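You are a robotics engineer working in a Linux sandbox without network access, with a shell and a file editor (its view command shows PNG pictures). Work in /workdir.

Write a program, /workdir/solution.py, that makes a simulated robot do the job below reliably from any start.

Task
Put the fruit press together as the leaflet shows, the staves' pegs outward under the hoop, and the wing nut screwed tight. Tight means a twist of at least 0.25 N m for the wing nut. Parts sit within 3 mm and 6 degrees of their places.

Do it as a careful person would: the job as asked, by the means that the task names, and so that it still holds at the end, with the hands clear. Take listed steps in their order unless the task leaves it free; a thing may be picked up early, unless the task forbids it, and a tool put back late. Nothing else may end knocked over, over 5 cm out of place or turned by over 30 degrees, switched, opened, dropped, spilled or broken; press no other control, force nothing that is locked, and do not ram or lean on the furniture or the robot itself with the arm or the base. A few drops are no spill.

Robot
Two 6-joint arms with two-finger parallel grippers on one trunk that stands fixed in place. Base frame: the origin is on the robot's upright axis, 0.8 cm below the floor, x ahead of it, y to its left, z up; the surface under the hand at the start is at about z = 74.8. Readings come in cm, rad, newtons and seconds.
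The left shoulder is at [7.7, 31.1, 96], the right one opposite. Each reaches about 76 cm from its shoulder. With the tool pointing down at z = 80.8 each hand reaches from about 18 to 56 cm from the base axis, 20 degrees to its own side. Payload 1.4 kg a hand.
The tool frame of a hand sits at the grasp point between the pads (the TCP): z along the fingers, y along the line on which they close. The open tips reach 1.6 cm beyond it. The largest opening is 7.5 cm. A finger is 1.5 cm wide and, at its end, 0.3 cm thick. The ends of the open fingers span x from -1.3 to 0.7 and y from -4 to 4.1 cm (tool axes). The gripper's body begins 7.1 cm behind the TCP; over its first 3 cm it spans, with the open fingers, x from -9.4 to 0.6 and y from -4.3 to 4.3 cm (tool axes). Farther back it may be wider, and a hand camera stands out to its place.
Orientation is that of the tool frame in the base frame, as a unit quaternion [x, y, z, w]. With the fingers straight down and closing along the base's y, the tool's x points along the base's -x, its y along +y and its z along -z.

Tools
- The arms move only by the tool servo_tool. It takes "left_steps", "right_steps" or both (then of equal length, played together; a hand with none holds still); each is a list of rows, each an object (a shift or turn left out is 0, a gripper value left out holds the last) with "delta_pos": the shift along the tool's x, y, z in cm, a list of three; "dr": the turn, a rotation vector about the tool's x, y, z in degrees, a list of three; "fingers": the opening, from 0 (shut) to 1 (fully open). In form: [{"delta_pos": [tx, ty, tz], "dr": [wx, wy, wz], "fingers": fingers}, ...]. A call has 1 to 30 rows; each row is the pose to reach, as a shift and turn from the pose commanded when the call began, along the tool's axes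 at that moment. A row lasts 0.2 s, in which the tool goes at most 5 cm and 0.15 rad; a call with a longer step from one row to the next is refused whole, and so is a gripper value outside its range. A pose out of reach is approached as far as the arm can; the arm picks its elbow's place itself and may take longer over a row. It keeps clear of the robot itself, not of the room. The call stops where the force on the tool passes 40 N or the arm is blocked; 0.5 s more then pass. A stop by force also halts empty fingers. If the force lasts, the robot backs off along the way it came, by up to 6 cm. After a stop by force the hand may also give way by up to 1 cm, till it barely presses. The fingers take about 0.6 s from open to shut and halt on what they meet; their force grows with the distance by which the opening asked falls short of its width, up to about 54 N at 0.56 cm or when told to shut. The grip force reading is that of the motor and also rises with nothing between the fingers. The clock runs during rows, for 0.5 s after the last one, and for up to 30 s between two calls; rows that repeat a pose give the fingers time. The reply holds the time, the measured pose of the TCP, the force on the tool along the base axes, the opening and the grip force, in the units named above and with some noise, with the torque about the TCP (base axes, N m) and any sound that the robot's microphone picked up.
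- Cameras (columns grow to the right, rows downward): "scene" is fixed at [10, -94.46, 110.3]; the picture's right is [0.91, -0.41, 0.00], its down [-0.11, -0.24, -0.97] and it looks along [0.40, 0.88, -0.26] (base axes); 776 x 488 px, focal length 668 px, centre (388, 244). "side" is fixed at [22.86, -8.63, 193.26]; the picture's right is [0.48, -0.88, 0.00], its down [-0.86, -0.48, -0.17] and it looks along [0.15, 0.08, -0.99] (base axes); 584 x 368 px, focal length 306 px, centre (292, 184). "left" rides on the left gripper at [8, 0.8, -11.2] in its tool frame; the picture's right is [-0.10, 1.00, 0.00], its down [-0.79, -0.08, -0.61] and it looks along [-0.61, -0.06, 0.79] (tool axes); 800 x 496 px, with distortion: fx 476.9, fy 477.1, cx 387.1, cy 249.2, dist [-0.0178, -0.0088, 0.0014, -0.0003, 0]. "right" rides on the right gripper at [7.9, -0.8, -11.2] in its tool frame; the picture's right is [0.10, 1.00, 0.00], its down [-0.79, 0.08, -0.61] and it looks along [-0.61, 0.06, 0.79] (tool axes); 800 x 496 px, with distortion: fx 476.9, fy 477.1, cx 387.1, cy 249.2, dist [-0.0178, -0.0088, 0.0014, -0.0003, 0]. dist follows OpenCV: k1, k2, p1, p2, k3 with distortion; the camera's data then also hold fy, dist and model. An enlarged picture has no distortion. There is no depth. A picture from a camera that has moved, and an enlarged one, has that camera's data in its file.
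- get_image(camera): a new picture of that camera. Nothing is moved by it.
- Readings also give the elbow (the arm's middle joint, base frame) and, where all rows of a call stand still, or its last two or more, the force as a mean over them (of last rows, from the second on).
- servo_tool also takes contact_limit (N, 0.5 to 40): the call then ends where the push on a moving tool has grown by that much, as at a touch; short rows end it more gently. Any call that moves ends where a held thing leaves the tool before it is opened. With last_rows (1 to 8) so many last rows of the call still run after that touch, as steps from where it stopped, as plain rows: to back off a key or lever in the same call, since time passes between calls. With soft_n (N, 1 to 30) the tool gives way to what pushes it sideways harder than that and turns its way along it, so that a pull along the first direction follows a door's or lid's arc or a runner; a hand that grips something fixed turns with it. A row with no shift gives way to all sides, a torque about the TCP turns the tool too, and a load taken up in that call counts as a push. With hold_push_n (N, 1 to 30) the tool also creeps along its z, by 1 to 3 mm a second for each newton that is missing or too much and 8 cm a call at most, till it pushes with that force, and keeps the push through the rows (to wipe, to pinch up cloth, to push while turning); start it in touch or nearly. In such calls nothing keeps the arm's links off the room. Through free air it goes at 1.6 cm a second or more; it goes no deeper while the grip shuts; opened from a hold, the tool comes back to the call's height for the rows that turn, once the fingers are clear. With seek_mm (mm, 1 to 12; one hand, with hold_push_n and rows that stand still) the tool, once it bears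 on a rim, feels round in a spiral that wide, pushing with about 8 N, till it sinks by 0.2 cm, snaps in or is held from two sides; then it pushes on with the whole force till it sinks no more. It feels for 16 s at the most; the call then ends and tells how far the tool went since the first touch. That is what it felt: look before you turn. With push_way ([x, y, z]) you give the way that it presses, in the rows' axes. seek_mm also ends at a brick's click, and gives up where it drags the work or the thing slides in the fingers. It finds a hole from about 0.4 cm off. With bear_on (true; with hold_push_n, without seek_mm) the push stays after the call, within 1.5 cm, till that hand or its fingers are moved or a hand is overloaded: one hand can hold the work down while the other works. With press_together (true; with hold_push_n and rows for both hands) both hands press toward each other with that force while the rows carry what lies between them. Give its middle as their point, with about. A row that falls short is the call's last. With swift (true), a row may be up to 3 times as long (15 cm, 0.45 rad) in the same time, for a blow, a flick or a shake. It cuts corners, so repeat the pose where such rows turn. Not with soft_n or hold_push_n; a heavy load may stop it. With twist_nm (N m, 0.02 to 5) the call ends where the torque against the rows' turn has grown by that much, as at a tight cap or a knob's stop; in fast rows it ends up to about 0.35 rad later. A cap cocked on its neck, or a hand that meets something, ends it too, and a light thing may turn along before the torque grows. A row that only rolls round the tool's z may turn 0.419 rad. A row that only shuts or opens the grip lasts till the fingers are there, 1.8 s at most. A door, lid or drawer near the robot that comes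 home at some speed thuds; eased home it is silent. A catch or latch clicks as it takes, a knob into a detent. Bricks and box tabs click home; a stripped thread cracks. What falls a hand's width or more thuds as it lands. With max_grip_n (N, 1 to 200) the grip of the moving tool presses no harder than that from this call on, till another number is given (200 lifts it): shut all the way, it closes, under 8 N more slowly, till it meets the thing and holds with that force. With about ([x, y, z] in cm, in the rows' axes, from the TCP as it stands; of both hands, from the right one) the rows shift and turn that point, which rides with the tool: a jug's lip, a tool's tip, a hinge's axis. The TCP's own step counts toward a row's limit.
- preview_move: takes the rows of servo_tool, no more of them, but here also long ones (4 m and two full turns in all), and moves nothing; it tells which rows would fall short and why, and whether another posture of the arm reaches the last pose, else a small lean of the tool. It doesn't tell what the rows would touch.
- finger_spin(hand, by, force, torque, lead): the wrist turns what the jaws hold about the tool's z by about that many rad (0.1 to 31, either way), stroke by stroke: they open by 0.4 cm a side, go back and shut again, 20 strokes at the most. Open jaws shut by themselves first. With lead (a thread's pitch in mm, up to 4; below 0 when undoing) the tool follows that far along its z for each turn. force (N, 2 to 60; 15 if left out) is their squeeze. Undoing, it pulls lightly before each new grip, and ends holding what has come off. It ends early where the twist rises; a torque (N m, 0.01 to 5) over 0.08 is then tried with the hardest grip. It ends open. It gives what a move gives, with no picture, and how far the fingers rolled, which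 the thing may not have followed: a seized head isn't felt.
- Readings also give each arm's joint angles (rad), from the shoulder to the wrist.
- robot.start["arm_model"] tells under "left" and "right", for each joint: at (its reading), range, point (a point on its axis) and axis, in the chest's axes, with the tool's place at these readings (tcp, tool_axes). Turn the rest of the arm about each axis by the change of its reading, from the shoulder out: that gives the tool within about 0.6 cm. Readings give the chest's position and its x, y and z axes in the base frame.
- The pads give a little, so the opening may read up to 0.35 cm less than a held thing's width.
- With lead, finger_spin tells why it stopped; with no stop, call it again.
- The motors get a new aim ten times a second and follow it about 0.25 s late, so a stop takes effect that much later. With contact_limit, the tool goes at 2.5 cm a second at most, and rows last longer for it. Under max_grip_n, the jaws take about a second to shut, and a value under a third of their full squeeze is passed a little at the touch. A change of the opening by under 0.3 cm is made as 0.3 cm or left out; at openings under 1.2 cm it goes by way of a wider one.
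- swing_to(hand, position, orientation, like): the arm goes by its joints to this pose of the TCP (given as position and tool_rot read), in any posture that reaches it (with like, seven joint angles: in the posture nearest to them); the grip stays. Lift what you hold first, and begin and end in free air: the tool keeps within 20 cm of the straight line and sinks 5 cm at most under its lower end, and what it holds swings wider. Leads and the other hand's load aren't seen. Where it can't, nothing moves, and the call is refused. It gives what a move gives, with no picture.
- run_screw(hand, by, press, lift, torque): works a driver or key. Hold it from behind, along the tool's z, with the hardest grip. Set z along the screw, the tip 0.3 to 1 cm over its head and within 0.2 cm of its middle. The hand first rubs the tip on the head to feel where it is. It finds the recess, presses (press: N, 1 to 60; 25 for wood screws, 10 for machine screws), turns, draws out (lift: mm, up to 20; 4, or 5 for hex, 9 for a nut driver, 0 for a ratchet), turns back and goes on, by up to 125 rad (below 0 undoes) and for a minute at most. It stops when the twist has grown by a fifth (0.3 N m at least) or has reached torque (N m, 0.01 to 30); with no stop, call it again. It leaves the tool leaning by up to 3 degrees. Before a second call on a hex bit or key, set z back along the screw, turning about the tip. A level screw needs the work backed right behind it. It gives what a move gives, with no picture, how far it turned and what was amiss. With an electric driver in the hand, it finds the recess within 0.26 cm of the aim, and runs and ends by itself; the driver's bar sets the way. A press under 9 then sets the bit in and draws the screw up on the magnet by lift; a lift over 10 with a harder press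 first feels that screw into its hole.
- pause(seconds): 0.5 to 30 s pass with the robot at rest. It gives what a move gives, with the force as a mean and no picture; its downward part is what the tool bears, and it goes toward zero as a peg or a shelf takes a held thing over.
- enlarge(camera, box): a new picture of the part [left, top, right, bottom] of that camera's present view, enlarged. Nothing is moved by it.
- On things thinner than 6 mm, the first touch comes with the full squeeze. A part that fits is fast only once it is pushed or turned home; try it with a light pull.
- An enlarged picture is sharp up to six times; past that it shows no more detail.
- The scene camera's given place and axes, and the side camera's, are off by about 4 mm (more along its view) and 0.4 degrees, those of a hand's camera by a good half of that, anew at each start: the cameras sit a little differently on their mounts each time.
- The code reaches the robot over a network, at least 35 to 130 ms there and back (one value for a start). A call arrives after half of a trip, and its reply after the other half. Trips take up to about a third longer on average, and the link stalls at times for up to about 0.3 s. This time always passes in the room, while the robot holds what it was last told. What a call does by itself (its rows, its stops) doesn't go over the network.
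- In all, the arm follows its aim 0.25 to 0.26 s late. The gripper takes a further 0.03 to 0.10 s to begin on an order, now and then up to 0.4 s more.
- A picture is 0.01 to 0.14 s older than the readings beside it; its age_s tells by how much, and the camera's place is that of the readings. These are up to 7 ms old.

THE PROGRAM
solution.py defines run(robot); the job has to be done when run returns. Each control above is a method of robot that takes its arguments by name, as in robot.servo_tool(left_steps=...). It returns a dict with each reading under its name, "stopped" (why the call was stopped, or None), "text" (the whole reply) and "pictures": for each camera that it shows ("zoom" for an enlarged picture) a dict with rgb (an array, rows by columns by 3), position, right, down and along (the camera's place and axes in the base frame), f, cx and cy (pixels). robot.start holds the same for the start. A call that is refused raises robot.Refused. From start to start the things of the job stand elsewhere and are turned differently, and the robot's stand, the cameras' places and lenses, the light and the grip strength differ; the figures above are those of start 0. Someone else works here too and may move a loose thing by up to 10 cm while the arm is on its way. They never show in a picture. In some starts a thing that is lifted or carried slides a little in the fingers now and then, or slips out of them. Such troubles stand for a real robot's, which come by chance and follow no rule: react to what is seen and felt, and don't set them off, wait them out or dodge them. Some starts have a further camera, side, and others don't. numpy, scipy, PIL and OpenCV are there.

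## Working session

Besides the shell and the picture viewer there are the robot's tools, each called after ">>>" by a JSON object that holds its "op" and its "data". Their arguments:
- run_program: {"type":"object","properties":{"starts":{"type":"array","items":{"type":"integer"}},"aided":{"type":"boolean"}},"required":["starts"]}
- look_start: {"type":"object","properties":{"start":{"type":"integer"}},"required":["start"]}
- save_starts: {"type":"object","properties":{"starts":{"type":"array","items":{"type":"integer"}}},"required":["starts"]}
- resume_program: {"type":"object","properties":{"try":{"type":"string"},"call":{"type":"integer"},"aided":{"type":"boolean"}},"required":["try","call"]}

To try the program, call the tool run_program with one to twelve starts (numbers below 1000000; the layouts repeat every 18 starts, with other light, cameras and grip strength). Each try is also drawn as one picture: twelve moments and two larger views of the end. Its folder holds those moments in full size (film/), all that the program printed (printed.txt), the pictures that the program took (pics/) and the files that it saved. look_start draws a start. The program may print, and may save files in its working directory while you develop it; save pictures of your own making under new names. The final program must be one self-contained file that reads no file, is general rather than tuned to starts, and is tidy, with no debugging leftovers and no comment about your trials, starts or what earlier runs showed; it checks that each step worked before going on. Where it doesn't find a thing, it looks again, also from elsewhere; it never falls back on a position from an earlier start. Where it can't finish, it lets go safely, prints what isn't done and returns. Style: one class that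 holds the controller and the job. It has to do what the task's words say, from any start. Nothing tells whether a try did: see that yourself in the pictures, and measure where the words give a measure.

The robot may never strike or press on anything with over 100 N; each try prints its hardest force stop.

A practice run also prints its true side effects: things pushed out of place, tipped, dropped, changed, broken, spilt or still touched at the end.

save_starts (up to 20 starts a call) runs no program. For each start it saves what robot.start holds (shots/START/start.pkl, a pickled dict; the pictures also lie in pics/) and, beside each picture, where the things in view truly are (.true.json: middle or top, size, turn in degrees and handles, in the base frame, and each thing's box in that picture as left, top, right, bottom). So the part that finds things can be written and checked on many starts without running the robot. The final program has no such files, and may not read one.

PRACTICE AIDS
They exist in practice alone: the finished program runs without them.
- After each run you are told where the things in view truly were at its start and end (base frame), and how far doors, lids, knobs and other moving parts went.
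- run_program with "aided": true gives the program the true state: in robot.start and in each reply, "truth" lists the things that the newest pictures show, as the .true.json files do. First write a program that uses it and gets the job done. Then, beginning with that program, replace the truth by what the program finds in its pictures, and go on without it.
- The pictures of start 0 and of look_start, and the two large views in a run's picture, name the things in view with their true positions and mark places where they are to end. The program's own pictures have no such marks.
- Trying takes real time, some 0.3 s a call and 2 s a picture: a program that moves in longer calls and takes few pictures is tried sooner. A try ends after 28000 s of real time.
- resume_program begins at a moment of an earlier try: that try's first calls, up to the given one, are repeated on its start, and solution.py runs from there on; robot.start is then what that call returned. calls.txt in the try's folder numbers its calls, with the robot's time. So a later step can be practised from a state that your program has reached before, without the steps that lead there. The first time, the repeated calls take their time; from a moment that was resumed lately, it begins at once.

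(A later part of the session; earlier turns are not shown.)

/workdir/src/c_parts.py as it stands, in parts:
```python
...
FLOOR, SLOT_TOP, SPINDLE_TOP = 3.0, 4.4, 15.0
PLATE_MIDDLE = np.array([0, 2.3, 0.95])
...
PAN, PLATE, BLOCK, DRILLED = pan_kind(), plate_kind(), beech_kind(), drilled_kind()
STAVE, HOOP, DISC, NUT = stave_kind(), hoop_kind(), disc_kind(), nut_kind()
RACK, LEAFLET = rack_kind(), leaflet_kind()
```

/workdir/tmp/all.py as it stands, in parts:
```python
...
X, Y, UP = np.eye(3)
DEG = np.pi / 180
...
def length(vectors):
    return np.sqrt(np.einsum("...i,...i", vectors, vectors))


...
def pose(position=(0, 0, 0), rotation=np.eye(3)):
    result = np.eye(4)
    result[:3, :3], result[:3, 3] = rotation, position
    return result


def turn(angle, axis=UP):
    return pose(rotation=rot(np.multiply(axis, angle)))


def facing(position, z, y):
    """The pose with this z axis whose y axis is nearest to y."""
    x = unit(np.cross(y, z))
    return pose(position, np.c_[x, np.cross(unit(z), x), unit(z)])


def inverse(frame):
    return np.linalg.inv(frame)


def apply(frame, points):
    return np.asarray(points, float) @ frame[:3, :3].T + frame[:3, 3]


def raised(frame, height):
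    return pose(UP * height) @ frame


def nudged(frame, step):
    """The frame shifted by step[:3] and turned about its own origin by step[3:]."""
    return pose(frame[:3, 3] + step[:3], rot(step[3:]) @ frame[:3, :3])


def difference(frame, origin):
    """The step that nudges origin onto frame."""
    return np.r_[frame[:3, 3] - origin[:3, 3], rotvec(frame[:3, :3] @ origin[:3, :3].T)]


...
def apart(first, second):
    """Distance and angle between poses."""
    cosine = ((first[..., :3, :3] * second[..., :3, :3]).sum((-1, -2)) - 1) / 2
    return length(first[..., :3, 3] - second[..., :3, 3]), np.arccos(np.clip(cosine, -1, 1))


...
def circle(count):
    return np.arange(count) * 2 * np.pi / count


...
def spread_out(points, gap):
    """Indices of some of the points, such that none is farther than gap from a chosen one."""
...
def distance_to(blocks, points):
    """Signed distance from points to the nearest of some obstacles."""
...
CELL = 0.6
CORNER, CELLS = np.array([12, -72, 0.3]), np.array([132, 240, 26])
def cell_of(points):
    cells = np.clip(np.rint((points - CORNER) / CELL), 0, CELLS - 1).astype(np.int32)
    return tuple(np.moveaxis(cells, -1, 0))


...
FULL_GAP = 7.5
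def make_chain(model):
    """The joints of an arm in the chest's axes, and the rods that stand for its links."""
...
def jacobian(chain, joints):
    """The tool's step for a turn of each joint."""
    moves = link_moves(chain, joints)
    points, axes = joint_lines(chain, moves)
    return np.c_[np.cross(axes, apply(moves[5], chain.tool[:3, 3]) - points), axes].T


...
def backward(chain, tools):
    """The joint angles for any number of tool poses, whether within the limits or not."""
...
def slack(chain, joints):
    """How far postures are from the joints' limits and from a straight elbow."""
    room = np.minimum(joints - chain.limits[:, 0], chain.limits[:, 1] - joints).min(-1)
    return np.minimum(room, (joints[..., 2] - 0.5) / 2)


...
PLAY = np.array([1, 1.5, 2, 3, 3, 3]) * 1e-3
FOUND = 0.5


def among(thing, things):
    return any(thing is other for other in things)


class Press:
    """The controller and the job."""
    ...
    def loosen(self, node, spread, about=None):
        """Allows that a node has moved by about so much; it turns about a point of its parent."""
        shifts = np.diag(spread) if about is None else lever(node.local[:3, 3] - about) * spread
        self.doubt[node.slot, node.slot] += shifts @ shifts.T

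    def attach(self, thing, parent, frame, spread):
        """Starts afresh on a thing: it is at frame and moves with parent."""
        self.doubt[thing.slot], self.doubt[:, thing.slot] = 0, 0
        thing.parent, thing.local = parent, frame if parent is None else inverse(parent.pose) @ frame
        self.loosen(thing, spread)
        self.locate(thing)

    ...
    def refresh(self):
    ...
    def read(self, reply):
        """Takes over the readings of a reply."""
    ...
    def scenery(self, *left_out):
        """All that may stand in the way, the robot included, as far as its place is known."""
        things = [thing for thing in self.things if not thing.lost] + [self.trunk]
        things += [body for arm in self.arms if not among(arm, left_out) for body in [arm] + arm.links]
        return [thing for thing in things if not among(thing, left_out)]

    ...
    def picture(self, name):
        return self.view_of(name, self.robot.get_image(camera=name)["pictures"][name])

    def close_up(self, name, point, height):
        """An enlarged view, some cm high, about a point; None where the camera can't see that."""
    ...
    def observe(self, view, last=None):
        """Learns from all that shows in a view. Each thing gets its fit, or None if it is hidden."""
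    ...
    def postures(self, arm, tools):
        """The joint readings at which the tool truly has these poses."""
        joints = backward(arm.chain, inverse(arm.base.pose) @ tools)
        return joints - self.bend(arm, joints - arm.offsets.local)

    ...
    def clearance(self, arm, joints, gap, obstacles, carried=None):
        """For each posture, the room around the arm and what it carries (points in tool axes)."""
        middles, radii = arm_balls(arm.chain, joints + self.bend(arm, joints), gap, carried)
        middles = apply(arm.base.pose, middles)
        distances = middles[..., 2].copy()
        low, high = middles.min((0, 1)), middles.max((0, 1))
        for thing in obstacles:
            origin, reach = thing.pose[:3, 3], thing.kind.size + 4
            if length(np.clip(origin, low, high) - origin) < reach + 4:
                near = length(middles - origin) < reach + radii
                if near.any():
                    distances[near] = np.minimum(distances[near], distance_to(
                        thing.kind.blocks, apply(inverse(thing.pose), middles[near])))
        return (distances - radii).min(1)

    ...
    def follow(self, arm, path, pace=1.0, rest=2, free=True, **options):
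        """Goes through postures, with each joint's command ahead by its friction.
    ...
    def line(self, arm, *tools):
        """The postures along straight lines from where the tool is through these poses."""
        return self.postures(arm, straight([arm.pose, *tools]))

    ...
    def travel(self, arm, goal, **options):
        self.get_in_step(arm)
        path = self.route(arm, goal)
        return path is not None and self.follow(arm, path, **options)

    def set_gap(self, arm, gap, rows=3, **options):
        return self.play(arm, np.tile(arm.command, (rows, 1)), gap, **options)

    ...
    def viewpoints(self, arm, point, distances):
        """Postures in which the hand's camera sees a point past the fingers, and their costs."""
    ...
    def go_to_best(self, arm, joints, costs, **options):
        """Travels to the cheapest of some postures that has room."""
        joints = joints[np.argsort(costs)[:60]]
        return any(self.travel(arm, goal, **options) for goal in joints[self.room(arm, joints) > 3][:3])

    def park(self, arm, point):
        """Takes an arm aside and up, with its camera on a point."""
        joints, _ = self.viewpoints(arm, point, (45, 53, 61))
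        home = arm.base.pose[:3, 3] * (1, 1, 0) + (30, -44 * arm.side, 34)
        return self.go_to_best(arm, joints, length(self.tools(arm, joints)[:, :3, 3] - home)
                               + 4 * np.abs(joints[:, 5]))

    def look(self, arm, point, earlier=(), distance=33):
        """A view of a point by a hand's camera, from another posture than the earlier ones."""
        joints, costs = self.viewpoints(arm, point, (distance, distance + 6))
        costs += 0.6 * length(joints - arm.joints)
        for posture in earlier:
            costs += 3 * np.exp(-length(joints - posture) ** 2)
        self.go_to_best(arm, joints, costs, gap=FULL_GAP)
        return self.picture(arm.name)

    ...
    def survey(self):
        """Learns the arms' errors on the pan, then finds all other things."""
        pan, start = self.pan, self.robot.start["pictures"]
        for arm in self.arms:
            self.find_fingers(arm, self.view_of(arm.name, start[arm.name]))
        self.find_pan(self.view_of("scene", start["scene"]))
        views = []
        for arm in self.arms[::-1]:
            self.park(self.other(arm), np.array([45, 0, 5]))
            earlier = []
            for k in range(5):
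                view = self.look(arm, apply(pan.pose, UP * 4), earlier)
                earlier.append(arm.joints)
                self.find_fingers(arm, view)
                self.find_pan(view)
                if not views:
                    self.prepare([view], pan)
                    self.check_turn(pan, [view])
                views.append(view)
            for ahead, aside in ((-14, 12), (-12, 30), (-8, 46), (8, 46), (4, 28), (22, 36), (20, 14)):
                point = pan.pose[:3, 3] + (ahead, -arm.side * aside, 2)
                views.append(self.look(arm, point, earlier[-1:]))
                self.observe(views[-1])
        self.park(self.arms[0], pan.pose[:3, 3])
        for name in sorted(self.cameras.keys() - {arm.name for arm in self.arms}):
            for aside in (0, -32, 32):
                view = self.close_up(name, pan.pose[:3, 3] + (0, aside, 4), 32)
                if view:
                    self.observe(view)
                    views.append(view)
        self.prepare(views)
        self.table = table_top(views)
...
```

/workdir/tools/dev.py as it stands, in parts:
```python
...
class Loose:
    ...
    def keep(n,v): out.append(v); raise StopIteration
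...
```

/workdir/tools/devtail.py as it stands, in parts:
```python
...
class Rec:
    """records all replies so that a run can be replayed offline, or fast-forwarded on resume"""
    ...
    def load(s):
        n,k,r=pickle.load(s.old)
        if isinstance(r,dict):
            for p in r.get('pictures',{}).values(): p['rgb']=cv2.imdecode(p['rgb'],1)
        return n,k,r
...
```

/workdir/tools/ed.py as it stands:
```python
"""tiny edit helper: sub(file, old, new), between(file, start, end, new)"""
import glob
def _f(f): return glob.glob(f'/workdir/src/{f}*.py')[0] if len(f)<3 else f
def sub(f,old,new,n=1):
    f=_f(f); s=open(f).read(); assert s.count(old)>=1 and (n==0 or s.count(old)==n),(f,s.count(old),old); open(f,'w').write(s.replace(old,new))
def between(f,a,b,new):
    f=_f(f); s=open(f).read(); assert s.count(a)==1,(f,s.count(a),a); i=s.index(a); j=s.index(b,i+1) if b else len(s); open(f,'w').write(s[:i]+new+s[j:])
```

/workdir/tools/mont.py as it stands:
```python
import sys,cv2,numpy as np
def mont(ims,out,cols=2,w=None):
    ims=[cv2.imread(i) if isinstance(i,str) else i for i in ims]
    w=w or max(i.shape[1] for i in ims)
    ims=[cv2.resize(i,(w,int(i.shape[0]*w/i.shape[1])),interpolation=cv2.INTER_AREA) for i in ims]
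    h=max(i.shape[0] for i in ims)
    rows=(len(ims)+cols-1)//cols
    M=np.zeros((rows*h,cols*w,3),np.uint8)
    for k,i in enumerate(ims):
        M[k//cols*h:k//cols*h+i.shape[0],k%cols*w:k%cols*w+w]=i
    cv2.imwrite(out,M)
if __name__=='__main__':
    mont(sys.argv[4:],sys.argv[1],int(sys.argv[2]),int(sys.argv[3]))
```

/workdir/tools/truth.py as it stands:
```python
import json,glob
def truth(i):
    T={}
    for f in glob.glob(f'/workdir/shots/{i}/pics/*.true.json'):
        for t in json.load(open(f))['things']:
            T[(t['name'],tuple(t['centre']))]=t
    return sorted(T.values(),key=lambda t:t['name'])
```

```bash
cd /workdir && cat >> tools/dev.py <<'E'
def traces(path):
    R=[]
    with open(path+'/trace.pkl','rb') as f:
        while True:
            try: R.append(pickle.load(f))
            except EOFError: return R
def start_of(path): return pickle.load(open(path+'/rec.pkl','rb'))[2]
E
cat > exp/t_kp.py <<'E'
from dev import *
for path in sys.argv[1:]:
  st=start_of(path)
  for h in('left','right'):
    c=make_chain(st['arm_model'][h]); T=[t for t in traces(path) if t['h']==h and not t['load']]
    E=np.array([t['chunk'][-1]-t['q'] for t in T]); tau=np.array([-jacobian(c,t['q']).T@np.r_[np.array(t['F'])/100,t['M']] for t in T])
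    kp=(E*tau).sum(0)/(E*E).sum(0); print(h,len(T),'kp',kp.round(1),'res',(tau-kp*E).std(0).round(2))
E
./py exp/t_kp.py runs/010_start10 runs/010_start0; grep "follow\|route" runs/010_start0/log.txt | sed -n 1,30p
```

```text
left 16 kp [15.4 -1.6 67.  13.9  1.1  4.5] res [0.25 0.65 0.71 0.97 0.22 0.15]
right 13 kp [  8.  -16.8  82.9  11.1   2.8   4.5] res [0.24 0.32 0.37 1.01 0.11 0.16]
left 15 kp [  3.9 -19.3  84.   -4.7  -2.3  10.9] res [0.3  0.61 0.6  1.23 0.09 0.19]
right 14 kp [ 21.7 -25.1  86.3 -26.7   2.7  10.9] res [0.33 0.31 0.52 1.23 0.16 0.16]
[0|0|1]    route None 0.0 6.04 [6. 6.]
[8|2|1]    follow left [  4.   2.  -1.  -1.   8. -11.] [ 8. 23. 12. 20. -8.  9.] [-0.08 -0.16 -0.13]
[8|2|1]    route None 0.0 6.04 [6. 6.]
[10|3|1]    follow right [ -4.   5.  -4.   8. -11.   0.] [  9. -23.  15. -20.   9. -13.] [-0.12 -0.02 -0.08]
[10|4|2]    route None 0.0 5.68 [5.7 5.7]
[15|5|2]    follow right [  1.  -7.  16. -10.   7.  -0.] [ -9.  23. -14.  19.  -9.  14.] [-0.04 -0.11 -0.13]
[15|6|3]    route None 0.0 5.64 [5.6 5.6]
[17|7|3]    follow right [ 1. -2. -2.  7. 10. -1.] [ -9. -24.  16. -22. -10. -13.] [ 0.01 -0.13 -0.01]
[17|8|4]    route None 0.0 5.45 [5.4 5.4]
[24|10|4]    follow right [  0. -11.  21. -17.   4.   4.] [ -9.  23. -15.  19. -10. -13.] [-0.03 -0.07 -0.06]
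[24|11|5]    route None 0.0 5.43 [5.4 5.4]
[26|12|5]    follow right [-3.  6. -9. 11.  5. -0.] [ -9. -24.  16. -23. -11. -13.] [ 0.08 -0.17 -0.04]
[26|13|6]    route None 0.0 5.45 [5.4 5.4]
[30|14|6]    follow right [ 0. -1.  4. -1.  3. -1.] [ -9. -25. -15.  19. -11.  14.] [-0.03 -0.07 -0.07]
[30|15|7]    route None 0.0 5.4 [5.4 5.4]
[33|16|7]    follow right [ -1.  -6.   1.  -3. -11.  -3.] [ -9. -25.  18. -25.   9.  14.] [-0.01  0.14  0.03]
[33|17|8]    route None 0.0 5.38 [5.4 5.4]
[35|18|8]    follow right [ 1.  6.  6. -2. -4. -0.] [ -9.  23. -14. -24.   9. -13.] [ 0.01  0.1  -0.31]
[35|19|9]    route None 0.0 5.38 [5.4 5.4]
[38|20|9]    follow right [-1.  3.  4. -0.  3. -4.] [  9.  23. -15. -24. -11.  15.] [-0.12 -0.08 -0.22]
[38|21|10]    route None 0.0 5.38 [5.4 5.4]
[40|22|10]    follow right [-1.  4. -0.  4.  9. -2.] [  9.  23. -15.  19. -12.  16.] [-0.11 -0.16 -0.15]
[40|23|11]    route None 0.0 5.42 [5.4 5.4]
[42|24|11]    follow right [ -1.  -5.  10.  -3. -12.  -0.] [ -9.  23. -15. -24.   9.  16.] [-0.11  0.17 -0.01]
[42|25|12]    route None 0.0 5.42 [5.4 5.4]
[45|26|12]    follow right [ 2. 15. -3.  3. -4. -1.] [  9. -23.  18. -23. -14. -13.] [-0.03  0.16 -0.56]
[45|27|13]    route None 0.0 5.42 [5.4 5.4]
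[48|28|13]    follow right [ 0. -1. -1. -3.  7. -9.] [ -9. -25.  16.  20. -12. -14.] [-0.04 -0.04 -0.14]
[48|28|13]    route None 0.0 5.62 [5.6 5.6]
[52|29|13]    follow left [ 3.  7.  1.  5. -8.  2.] [  8.  23. -15. -19.   9.  13.] [-0.24 -0.16 -0.27]
```

```bash
cd /workdir && cat > src/i_plan.py <<'E'
    # ------------------------------------------------------------ planning a carry

    def reach_costs(self, arm, sites, grips):
        """For each site (a part's last poses on its way there) and grip, how awkward that is."""
        tools = sites[:, None] @ grips.tools[:, None]
        joints = backward(arm.chain, inverse(arm.base.pose) @ tools) - arm.offsets.local
        room = slack(arm.chain, joints).min(2)
        costs = grips.costs + 20 * np.maximum(0.16 - room, 0) + 4 * (1 + tools[:, :, -1, 2, 2]) \
            + 0.15 * joints[:, :, -1, 5] ** 2 + 0.5 * joints[:, :, -1, 0] ** 2
        low = (tools[:, :, -1, 2] @ HAND_CORNERS.T).min(2)
        return np.where((room > 0.05) & (low > 0), costs, np.inf)

    def openings(self, arm, thing, site, tools, gap, obstacles):
        """For grips of a part at a site, the best opening of the jaws and the room that it leaves."""
        part = SimpleNamespace(kind=thing.kind, pose=site[-1])
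        empty = np.array([raised(site[-1], height) for height in (0, 1.5, HOVER)])
        empty, laden = (self.postures(arm, frames[:, None] @ tools).reshape(-1, 6)
                        for frames in (empty, site))
        carrying = self.clearance(arm, laden, gap, obstacles).reshape(-1, len(tools)).min(0)
        gaps = np.minimum(gap + np.array([0.7, 1.3, 2.4]), FULL_GAP)
        rooms = np.array([self.clearance(arm, empty, opening, obstacles + [part])
                          .reshape(-1, len(tools)).min(0) for opening in gaps])
        best = (rooms + 0.03 * gaps[:, None]).argmax(0)
        return gaps[best], np.minimum(rooms.max(0), carrying)

    def crowding(self, arm, thing, site, grips, costs, obstacles):
        """Adds to the costs of grips at a site what stands in their way."""
        costs = costs.copy()
        for gap in set(grips.gaps[np.isfinite(costs)]):
            chosen = np.isfinite(costs) & (grips.gaps == gap)
            room = self.openings(arm, thing, site, grips.tools[chosen], gap, obstacles)[1]
            costs[chosen] += np.where(room > 0.1, 4 * np.maximum(0.9 - room, 0) ** 2, np.inf)
        return costs

    def free_sites(self, thing, keep_off):
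        """Sites on the table where a part can be put down for a while."""
        kind = thing.kind
        spots = CORNER + CELL * np.argwhere(np.ones((*CELLS[:2], 1))[::7, ::7]) * (7, 7, 0)
        sites = []
        for rest in kind.rests[:1] if upright(thing) else kind.rests:
            reach = length(apply(rest, kind.outline)[:, :2]).max()
            room = self.table[cell_of(spots)[:2]] - 2
            for other in self.scenery(thing, *self.arms) + keep_off:
                room = np.minimum(room, distance_to(other.kind.blocks, apply(inverse(other.pose), spots)))
            near = np.min([length(spots - arm.base.pose[:3, 3] * (1, 1, 0)) for arm in self.arms], 0) < 60
            free = spots[(room > reach + 2.5) & near] * (1, 1, 0)
            free = free[spread_out(free, 4 if upright(thing) else 12)] if len(free) else []
            sites += [over(pose(spot) @ turn(angle) @ rest) for spot in free for angle in circle(12)]
        return sites

    def plan(self, thing, goals):
        """The first carry of the cheapest way, perhaps by the table, to one of some sites."""
        grips = grips_of(thing.kind)
        starts = [over(thing.pose @ twin) for twin in thing.kind.twins]
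        obstacles, options = self.scenery(thing, *self.arms), []
        for stops in (False, True):
            sites = np.array(starts + goals + (self.free_sites(thing, []) if stops else []))
            costs = np.stack([self.reach_costs(arm, sites, grips) for arm in self.arms], 1)
            checked = set()
            while len(checked) < 80:
                total, steps = cheapest_chain(costs.reshape(len(sites), -1), len(starts), len(goals))
                steps = [(site, *divmod(choice, len(grips.gaps))) for site, choice in steps]
                unchecked = {step[:2] for step in steps} - checked
                if not unchecked:
                    options += [(total, steps, sites)] * bool(steps)
                    break
                for site, hand in unchecked:
                    costs[site, hand] = self.crowding(self.arms[hand], thing, sites[site], grips,
                                                      costs[site, hand], obstacles)
                checked |= unchecked
            if total < 2.5 * CARRY_COST:
                break
        if not options:
            return None
        total, steps, sites = min(options, key=lambda option: option[0])
        (start, hand, grip), (end, _, _) = steps[:2]
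        self.note("plan", thing.kind.name, thing.pose[:3, 3].round(1), "cost", round(total, 1), [(self.arms[h].name, sites[s][-1][:2, 3].round(0).tolist(), round(np.arccos(-(sites[s][-1] @ grips.tools[g])[2, 2].clip(-1, 1)) / DEG), float(grips.gaps[g])) for s, h, g in steps], len(checked))  # DEV
        return SimpleNamespace(arm=self.arms[hand], thing=thing, twin=thing.kind.twins[start],
                               grip=grips.tools[grip], gap=grips.gaps[grip], site=sites[end],
                               direct=len(steps) == 2, goal=steps[-1][0] - len(starts), cost=total)

E
cat > src/j_hands.py <<'E'
    # ------------------------------------------------------------ handling

    def opening(self, arm, thing, grip, gap):
        return self.openings(arm, thing, over(thing.pose), grip[None], gap,
                             self.scenery(thing, *self.arms))[0][0]

    def settle(self, arm, tool, point, tolerance, tries=5):
        """Corrects the arm until a point (tool axes) is where it would be with this tool pose."""
        for _ in range(tries):
            miss = apply(arm.pose, point) - apply(tool, point)
            self.note("   settle", miss.round(2), round(apart(arm.pose, tool)[1] / DEG, 1), level=2)  # DEV
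            if length(miss * (1, 1, 0.6)) < tolerance and apart(arm.pose, tool)[1] < 0.03:
                return True
            if not self.follow(arm, self.line(arm, tool), pace=0.5):
                break
        return False

    def watch(self, arm, thing, helpers=()):
        """Looks at a part with the hand's camera and others. Tells whether it is where thought."""
        supports = []
        for name in (arm.name, *helpers):
            view = self.picture(name) if name == arm.name else self.close_up(name, thing.pose[:3, 3], 24)
            if view:
                self.observe(view, thing)
                supports += [(thing.fit.support, thing.fit.weight)] if thing.fit else []
        self.note("  watch", thing.kind.name, np.round(supports, 2).tolist(), level=2)  # DEV
        return any(support > FOUND for support, _ in supports)

    def pick(self, carry):
        """Takes a part up. Tells whether the hand holds it."""
        arm, thing = carry.arm, carry.thing
        thing.local = thing.local @ carry.twin
        self.refresh()
        self.park(self.other(arm))
        if not self.travel(arm, self.postures(arm, raised(thing.pose, HOVER) @ carry.grip), gap=FULL_GAP):
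            return False
        expected = thing.pose
        self.loosen(thing, [0.3, 0.3, 0.03, 0.005, 0.005, 0.05])
        if not self.watch(arm, thing):
            thing.lost = True
            return False
        if apart(thing.pose, expected)[0] > 1.5:
            return False
        tool = thing.pose @ carry.grip
        self.follow(arm, self.line(arm, raised(tool, 3.2), tool), pace=0.3,
                    gap=self.opening(arm, thing, carry.grip, carry.gap))
        self.settle(arm, tool, PAD, 0.15, 3)
        self.set_gap(arm, 0)
        self.note("  gripped", arm.gap, carry.gap, self.reply[arm.name + "_grasp_force"], level=2)  # DEV
        if abs(arm.gap + 0.1 - carry.gap) > 0.4:
            self.set_gap(arm, carry.gap + 1.5)
            self.follow(arm, self.line(arm, raised(tool, HOVER)), pace=0.4)
            return False
        slip = difference(inverse(tool) @ arm.pose, np.eye(4)) * (1, 0, 1, 0, 1, 0)
        self.attach(thing, arm, arm.pose @ inverse(carry.grip @ nudged(np.eye(4), slip)), np.zeros(6))
        self.loosen(thing, [0.15, 0.08, 0.15, 0.015, 0.03, 0.02], PAD)
        arm.load = thing
        self.follow(arm, self.line(arm, raised(arm.pose, HOVER)), pace=0.4, rest=0)
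        return self.holding(arm, carry)

    def holding(self, arm, carry):
        """Tells whether the part is still in the jaws; if not, it has to be looked for."""
        if arm.load and arm.gap < carry.gap - 0.55:
            self.note("SLIPPED", arm.load.kind.name, arm.load.pose[:3, 3].round(1), self.reply["text"][:300], level=0)  # DEV
            self.attach(arm.load, None, arm.load.pose, np.ones(6))
            arm.load.lost, arm.load = True, None
        return arm.load is not None

    def bring(self, arm, frames, **options):
        """Moves the held part through poses."""
        return self.follow(arm, self.line(arm, *(frames @ inverse(arm.load.local))), **options)

    def release(self, carry, parent):
        arm, thing = carry.arm, carry.thing
        opening = self.opening(arm, thing, inverse(thing.local), carry.gap)
        self.attach(thing, parent, thing.pose, [0.15] * 3 + [0.03] * 3)
        arm.load = None
        self.set_gap(arm, opening)
        self.follow(arm, self.line(arm, raised(arm.pose, HOVER)), pace=0.35)

E
cat > tmp/e.py <<'E'
from ed import *
sub('e','''def among(''','''def over(frame, entry=(0, 0, 0), height=HOVER):
    """A site: the way down to a pose, which may be entered from beside (in the part's axes)."""
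    return np.array([raised(frame, height) @ pose(entry), raised(frame, height), frame])


def upright(thing):
    return (thing.pose @ thing.kind.twins)[:, 2, 2].max() > 0.95


def grips_of(kind):
    """All ways to hold a kind of part: the tool's pose in its axes, the jaws' gap and a cost."""
    grips = [(facing(point, -UP if axis is not UP else X, sign * axis) @ turn(angle, Y) @ pose(-PAD),
              gap, cost)
             for point, axis, gap, cost in kind.pinches for sign in (-1, 1) for angle in circle(36)]
    tools, gaps, costs = map(np.array, zip(*grips))
    return SimpleNamespace(tools=tools, gaps=gaps, costs=costs)


def cheapest_chain(costs, starts, goals):
    """The cheapest carries, as (site, grip) for each taking and putting, with their total cost.

    costs is by site and grip; the first sites are the starts and the next ones the goals.
    """
    totals, layers, best = np.where(np.arange(len(costs)) < starts, 0, np.inf), [], (np.inf, [])
    for _ in range(4):
        taking = totals[:, None] + costs
        putting = taking.min(0) + costs + CARRY_COST
        layers.append((taking.argmin(0), putting.argmin(1)))
        totals = putting.min(1)
        site, steps = starts + totals[starts:starts + goals].argmin(), []
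        if totals[site] < best[0]:
            best = totals[site], steps
            for sources, grips in reversed(layers):
                steps[:0] = [(sources[grips[site]], grips[site]), (site, grips[site])]
                site = steps[0][0]
    return best


def among(''')
sub('e','FOUND = 0.5\n','''FOUND = 0.5
HOVER = 4.5
CARRY_COST = 4
PAD = np.array([-0.35, 0, 0.75])
HAND_CORNERS = np.array([(0.6, 0, 1.6, 1), (-1, 0, 1.5, 1), (-9.4, 0, -5.6, 1), (11, 0, -12, 1)])
''')
between('g','    def park(','    def look(','''    def park(self, arm):
        """Takes an arm aside and up, with its camera on the pan."""
        joints, _ = self.viewpoints(arm, apply(self.pan.pose, 8 * UP), (45, 53, 61))
        home = np.array([30, -44 * arm.side, 34])
        costs = length(self.tools(arm, joints)[:, :3, 3] - home) + 4 * np.abs(joints[:, 5])
        if length(joints[costs < costs.min() + 5] - arm.joints).min() > 0.1:
            self.go_to_best(arm, joints, costs, rest=0)

''')
sub('h','self.park(self.other(arm), np.array([45, 0, 5]))','self.park(self.other(arm))')
sub('h','self.park(self.arms[0], pan.pose[:3, 3])','self.park(self.arms[0])')
sub('g','distances = middles[..., 2].copy()','distances = middles[..., 2] + 0.4')
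E
./py tmp/e.py
cat >> tools/devtail.py <<'E'
_KINDS=[PAN,PLATE,BLOCK,DRILLED,STAVE,HOOP,DISC,NUT,RACK,LEAFLET]
class _Pk(pickle.Pickler):
    def persistent_id(s,o): return next((k.name for k in _KINDS if k is o),None) if type(o) is SimpleNamespace else None
class _Up(pickle.Unpickler):
    def persistent_load(s,n): return next(k for k in _KINDS if k.name==n)
def _keep(s,name,extra=None):
    if name=='survey': return
    os.makedirs('st',exist_ok=True)
    with open('st/%d.pkl'%s.robot.n,'wb') as f: _Pk(f).dump(({k:v for k,v in vars(s).items() if k!='robot'},extra))
    s.note('CHECKPOINT',name,s.robot.n)
Press.keep=_keep
def resume(P,path):
    d,extra=_Up(open(path,'rb')).load(); vars(P).update(d); return extra
if 'RESUME' in open('/workdir/tmp/resume.txt').read():
    def run(robot):
        _,folder,n=open('/workdir/tmp/resume.txt').read().split()
        R=Rec(robot); R.n=int(n); now=R.start
        R.start=Rec(None,'/workdir/runs/%s/rec.pkl'%folder).start
        P=Press(R); P.extra=resume(P,'/workdir/runs/%s/st/%s.pkl'%(folder,n))
        print('resumed',[np.subtract(now[h+'_position'],P.reply[h+'_position']).round(2) for h in('left','right')] if 'left_position' in now else 'pic')
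        try: resumed(P)
        finally: P.note('END real',round(time.time()-_T0),'cpu',round(time.process_time()),level=0)
E
echo > tmp/resume.txt
cat > exp/x2.py <<'E'
def rel(P,thing,goal): return (difference(inverse(P.pan.pose@goal)@thing.pose,np.eye(4))*[1,1,1,57,57,57]).round(2)
def attempt(P,kind,goal,depth,entry,height):
    cs=[P.plan(t,[over(P.pan.pose@goal,entry,height)]) for t in sorted([t for t in P.things if t.kind is kind and t.parent is None and not t.lost],key=lambda t:t.pose[0,3])[:1]]
    c=cs[0]
    if not c or not c.direct: P.note('no direct plan',level=0); return
    if not P.pick(c): P.note('pick failed',level=0); return
    arm,thing=c.arm,c.thing; before=thing.local
    P.watch(arm,thing); P.note('in hand change',(difference(thing.local,before)*[1,1,1,57,57,57]).round(2))
    P.travel(arm,P.postures(arm,c.site[0]@inverse(thing.local)))
    helpers=(P.other(arm).name,'scene')
    P.loosen(thing,[.15,.03,.15,.005,.03,.005],PAD); P.watch(arm,thing)
    G=P.pan.pose@goal
    P.bring(arm,np.array([raised(G,height),raised(G,depth+.5)]),pace=.3)
    P.watch(arm,thing,helpers); P.note('in hand change',(difference(thing.local,before)*[1,1,1,57,57,57]).round(2))
    P.keep('hover '+kind.name,(c,goal,depth))
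    G=P.pan.pose@goal; tip=apply(thing.local,-UP*kind.rests[0][2,3])
    P.settle(arm,raised(G,depth+.4)@inverse(thing.local),tip,.07,7)
    P.note(kind.name,'hover',rel(P,thing,goal),level=0)
    P.bring(arm,np.array([raised(G,depth),raised(G,-.3)]),pace=.12,free=False)
    P.note(kind.name,'down ',rel(P,thing,goal),P.reply[arm.name+'_contact_force'],P.reply['text'][-80:] if 'sound' in P.reply['text'] else '',level=0)
    P.loosen(thing,[.1,.03,.1,.005,.02,.005],PAD); P.watch(arm,thing,helpers)
    P.note(kind.name,'seen ',rel(P,thing,goal),level=0)
    P.release(c,P.pan); P.watch(arm,thing,helpers)
    P.note(kind.name,'left ',rel(P,thing,goal),level=0)
def experiment(P):
    P.survey(); P.keep('surveyed')
    P.note([t.kind.name for t in P.things if t.lost],level=0)
    for a in circle(2): attempt(P,PLATE,turn(a)@pose(PLATE_MIDDLE+FLOOR*UP),1.4,(0,2.5,1),2.6)
    for a in circle(2): attempt(P,BLOCK,turn(a)@pose((2,0,6.4)),2.2,(2,0,1),3.2)
    attempt(P,DRILLED,pose((0,0,10.2)),6.6,(0,0,.5),7.6)
    for a in circle(8)[1:4]: attempt(P,STAVE,turn(a)@pose((0,-5.84,8)),1.4,(0,-2.5,1),2.6)
E
./build exp/x2.py
```

```text
1681 lines
```

>>> {"op": "run_program", "data": {"starts": [10,6]}}

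```text
start 10: the program ran to its end; ended at 328 s after 231 calls; force stops 0; side effects: none; picture: runs/011_start10/film.png
truly, at the start (base frame, cm): press pan middle [34.2, -2.6, 81.0], turned -177.0 degrees; oak stave middle [28.2, 44.9, 78.5], turned 176.0 degrees; oak stave middle [45.2, 44.3, 78.5], turned 104.0 degrees; oak stave middle [47.4, 5.9, 78.5], turned -52.0 degrees; oak stave middle [24.1, 24.8, 78.5], turned 8.0 degrees; oak stave middle [37.5, 49.9, 78.5], turned 98.0 degrees; oak stave middle [60.2, 7.3, 78.5], turned -53.0 degrees; oak stave middle [25.1, 37.5, 78.5], turned 72.0 degrees; oak stave middle [21.2, 30.1, 78.5], turned -128.0 degrees; steel hoop middle [50.9, 22.8, 74.3], turned -102.0 degrees; half plate middle [33.8, -28.8, 75.3], turned -33.0 degrees; beech block middle [54.9, -15.3, 75.5], turned -20.0 degrees; half plate middle [33.5, -42.5, 75.3], turned -40.0 degrees; beech block middle [54.5, -5.8, 75.5], turned -53.0 degrees; drilled block middle [41.0, -18.5, 75.3], turned 19.0 degrees; iron disc middle [52.6, -30.8, 74.1], turned -91.0 degrees
truly, at the end (base frame, cm): press pan middle [34.2, -2.6, 81.0], turned -177.0 degrees; oak stave middle [28.2, 44.9, 78.5], turned 176.0 degrees; oak stave middle [45.2, 44.3, 78.5], turned 104.0 degrees; oak stave middle [47.4, 5.9, 78.5], turned -52.0 degrees; oak stave middle [28.1, -4.3, 81.5], turned -87.0 degrees; oak stave middle [37.5, 49.9, 78.5], turned 98.0 degrees; oak stave middle [60.2, 7.3, 78.5], turned -53.0 degrees; oak stave middle [30.1, -8.6, 81.5], turned -42.0 degrees; oak stave middle [34.8, 4.0, 78.7], turned -76.0 degrees; steel hoop middle [50.9, 22.8, 74.3], turned -102.0 degrees; half plate middle [34.1, -1.2, 78.6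], turned 3.0 degrees; beech block middle [54.9, -15.3, 75.5], turned -20.0 degrees; half plate middle [34.4, -6.4, 78.3], turned -176.0 degrees; beech block middle [54.5, -5.8, 75.5], turned -53.0 degrees; drilled block middle [34.4, -3.9, 81.8], turned 4.0 degrees; iron disc middle [52.6, -30.8, 74.1], turned -91.0 degrees
[86|59|61] []
[134|78|67] half plate hover [ 0.04 -0.04  1.83 -0.05 -0.08  0.01]
[137|79|67] half plate down  [-0.02  0.15 -0.11  0.03  0.15  0.03] [-0.4, -1.4, 6.4] 
[137|82|70] half plate seen  [ 0.08 -0.02 -0.05 -0.35 -0.05  0.27]
[141|87|73] half plate left  [ 0.08 -0.04 -0.03 -0.04 -0.09  0.4 ]
[171|107|79] half plate hover [ 0.06 -0.01  1.69  0.04 -0.06 -0.25]
[174|108|79] half plate down  [-0.21  0.13  0.62  0.03  0.06  0.21] [-0.6, -1.1, 5.3] 
[174|111|82] half plate seen  [-0.03 -0.09  0.72  0.35 -0.14 -0.06]
[179|116|85] half plate left  [-0.03  0.1   0.65 -0.38 -0.28 -0.35]
[179|116|85] no direct plan
[179|116|85] no direct plan
[201|131|91] drilled block hover [-0.   -0.    7.03 -0.05  0.19 -0.05]
[205|132|91] drilled block down  [ 0.04 -0.2  -0.18 -0.26  0.18  0.1 ] [-1.0, 0.0, 1.7] 
[205|135|94] drilled block seen  [-0.06 -0.09 -0.17 -0.19  0.33  0.08]
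[210|140|97] drilled block left  [-0.06 -0.09 -0.17 -0.19  0.33  0.08]
[237|159|103] stave hover [ 0.03 -0.06  1.77 -0.    0.04  0.11]
[239|160|103] stave down  [ 0.15 -0.01  1.33  0.06 -0.62  0.11] [2.2, -0.9, 12.8] 
[239|163|106] stave seen  [ 0.15 -0.01  1.39 -0.06 -0.67  0.43]
[243|168|109] stave left  [ 0.15 -0.01  1.39 -0.06 -0.67  0.43]
[275|189|115] stave hover [ 0.06  0.09  1.82  0.28 -0.02  0.15]
[278|190|115] stave down  [ 0.07 -0.08  0.03  0.08 -0.09 -0.  ] [-0.1, -0.3, 3.5] 
[278|193|118] stave seen  [ 0.03  0.01  0.05  0.33 -0.14  0.12]
[282|198|121] stave left  [ 0.04  0.04  0.03 -0.13 -0.55  0.05]
[319|222|127] stave hover [-0.17 -0.13  1.59  0.15  0.43 -0.08]
[323|223|127] stave down  [0.01 0.01 0.08 0.03 0.03 0.02] [-0.8, 0.2, 1.7] 
[323|226|130] stave seen  [ 0.03 -0.01  0.09  0.1  -0.02  0.05]
[327|231|133] stave left  [ 0.04 -0.03  0.06 -0.01  0.01 -0.06]
[327|231|133] END real 363 cpu 40

start 6: the program ran to its end; ended at 387 s after 271 calls; force stops 0; side effects: none; picture: runs/011_start6/film.png
truly, at the start (base frame, cm): press pan middle [35.0, -1.5, 80.6], turned -17.0 degrees; oak stave middle [24.1, 22.1, 78.1], turned 81.0 degrees; oak stave middle [38.3, 46.0, 78.1], turned -40.0 degrees; oak stave middle [57.5, 4.0, 78.1], turned -78.0 degrees; oak stave middle [27.3, 32.5, 78.1], turned -51.0 degrees; oak stave middle [53.6, 20.1, 78.1], turned 132.0 degrees; oak stave middle [52.1, 11.2, 78.1], turned 118.0 degrees; oak stave middle [60.0, 14.9, 78.1], turned 46.0 degrees; oak stave middle [45.8, 18.7, 78.1], turned -130.0 degrees; steel hoop middle [56.6, 37.8, 73.9], turned -99.0 degrees; half plate middle [56.1, -7.0, 74.9], turned 39.0 degrees; beech block middle [31.7, -19.3, 75.1], turned 59.0 degrees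; half plate middle [33.5, -35.5, 74.9], turned -61.0 degrees; beech block middle [51.3, -17.9, 75.1], turned -130.0 degrees; drilled block middle [47.0, -42.5, 74.9], turned -33.0 degrees; iron disc middle [60.3, -18.8, 73.7], turned 169.0 degrees
truly, at the end (base frame, cm): press pan middle [35.0, -1.5, 80.6], turned -17.0 degrees; oak stave middle [38.3, -5.8, 81.1], turned 27.0 degrees; oak stave middle [40.9, 2.7, 81.1], turned 118.0 degrees; oak stave middle [57.5, 4.0, 78.1], turned -78.0 degrees; oak stave middle [41.4, -2.1, 81.1], turned 73.0 degrees; oak stave middle [53.6, 20.1, 78.1], turned 132.0 degrees; oak stave middle [52.1, 11.2, 78.1], turned 118.0 degrees; oak stave middle [60.0, 14.9, 78.1], turned 46.0 degrees; oak stave middle [45.8, 18.7, 78.1], turned -130.0 degrees; steel hoop middle [56.6, 37.8, 73.9], turned -99.0 degrees; half plate middle [56.1, -7.0, 74.9], turned 39.0 degrees; beech block middle [37.2, -1.9, 79.4], turned 150.0 degrees; half plate middle [36.1, 2.3, 77.9], turned -17.0 degrees; beech block middle [33.3, 0.0, 79.5], turned -16.0 degrees; drilled block middle [35.3, -0.2, 83.4], turned -25.0 degrees; iron disc middle [60.3, -18.8, 73.7], turned 169.0 degrees
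[84|59|61] []
[140|81|67] half plate hover [-0.08 -0.07  1.53 -0.2   0.26  0.08]
[144|82|67] half plate down  [-0.03  0.08  0.04  0.27 -0.08 -0.17] [-0.2, 0.6, 3.0] 
[144|85|70] half plate seen  [-0.05  0.08  0.05  0.38 -0.09  0.08]
[148|90|73] half plate left  [-0.03  0.06 -0.04  0.34 -0.04  0.1 ]
[148|90|73] no direct plan
[178|110|79] beech block hover [-0.02 -0.07  2.56 -0.18  0.14 -0.08]
[180|111|79] beech block down  [ 0.06  0.02 -0.06  0.07 -0.13 -0.08] [-2.0, -1.9, 1.9] 
[180|114|82] beech block seen  [ 0.03  0.04 -0.03  0.41  0.05 -0.09]
[185|119|85] beech block left  [ 0.09  0.24 -0.07  1.54  0.93 -2.38]
[216|139|91] beech block hover [-0.03  0.06  2.59  0.05  0.09 -0.08]
[219|140|91] beech block down  [ 0.19 -0.07 -0.03 -0.09 -0.08  0.32] [-0.9, -0.6, 3.4] 
[219|143|94] beech block seen  [ 0.07  0.01 -0.02 -0.19  0.29  0.18]
[224|148|97] beech block left  [-0.01 -0.21 -0.02 -2.31  0.19  0.07]
[253|168|103] drilled block hover [ 0.06 -0.01  7.02 -0.04 -0.13  0.04]
[259|170|103] drilled block down  [-0.09  0.14  0.24  0.57 -0.08 -0.16] [0.3, -0.2, 2.3] 
[259|173|106] drilled block seen  [ 0.05  0.09  0.32  0.6  -0.28 -0.3 ]
[263|178|109] drilled block left  [ 0.07 -0.    0.22  3.7  -0.13 -0.25]
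[299|202|115] stave hover [-0.19  0.08  1.58  0.38  0.21 -0.01]
[303|203|115] stave down  [-0.06  0.04  0.06 -0.03 -0.05 -0.15] [-1.2, 2.7, 1.0] 
[303|206|118] stave seen  [-0.01  0.02  0.09 -0.   -0.15 -0.22]
[307|211|121] stave left  [ 0.01  0.03  0.03 -0.01 -0.06 -0.06]
[337|231|127] stave hover [ 0.13 -0.03  1.8   0.06 -0.13  0.27]
[340|232|127] stave down  [-0.12  0.02  0.37 -0.11  0.1  -0.38] [0.1, 1.0, 2.3] 
[340|235|130] stave seen  [-0.08 -0.01  0.37 -0.1   0.28 -0.28]
[345|240|133] stave left  [-0.02 -0.01  0.08  0.06  0.4  -0.06]
[379|262|139] stave hover [ 0.03 -0.11  1.94 -0.04  0.1   0.08]
[382|263|139] stave down  [-0.01  0.07 -0.   -0.14  0.06  0.19] [0.4, 0.5, 2.9] 
[382|266|142] stave seen  [ 0.06  0.02  0.04 -0.08 -0.39  0.25]
[386|271|145] stave left  [ 0.03  0.02  0.04 -0.13 -0.33  0.25]
[386|271|145] END real 444 cpu 42
```

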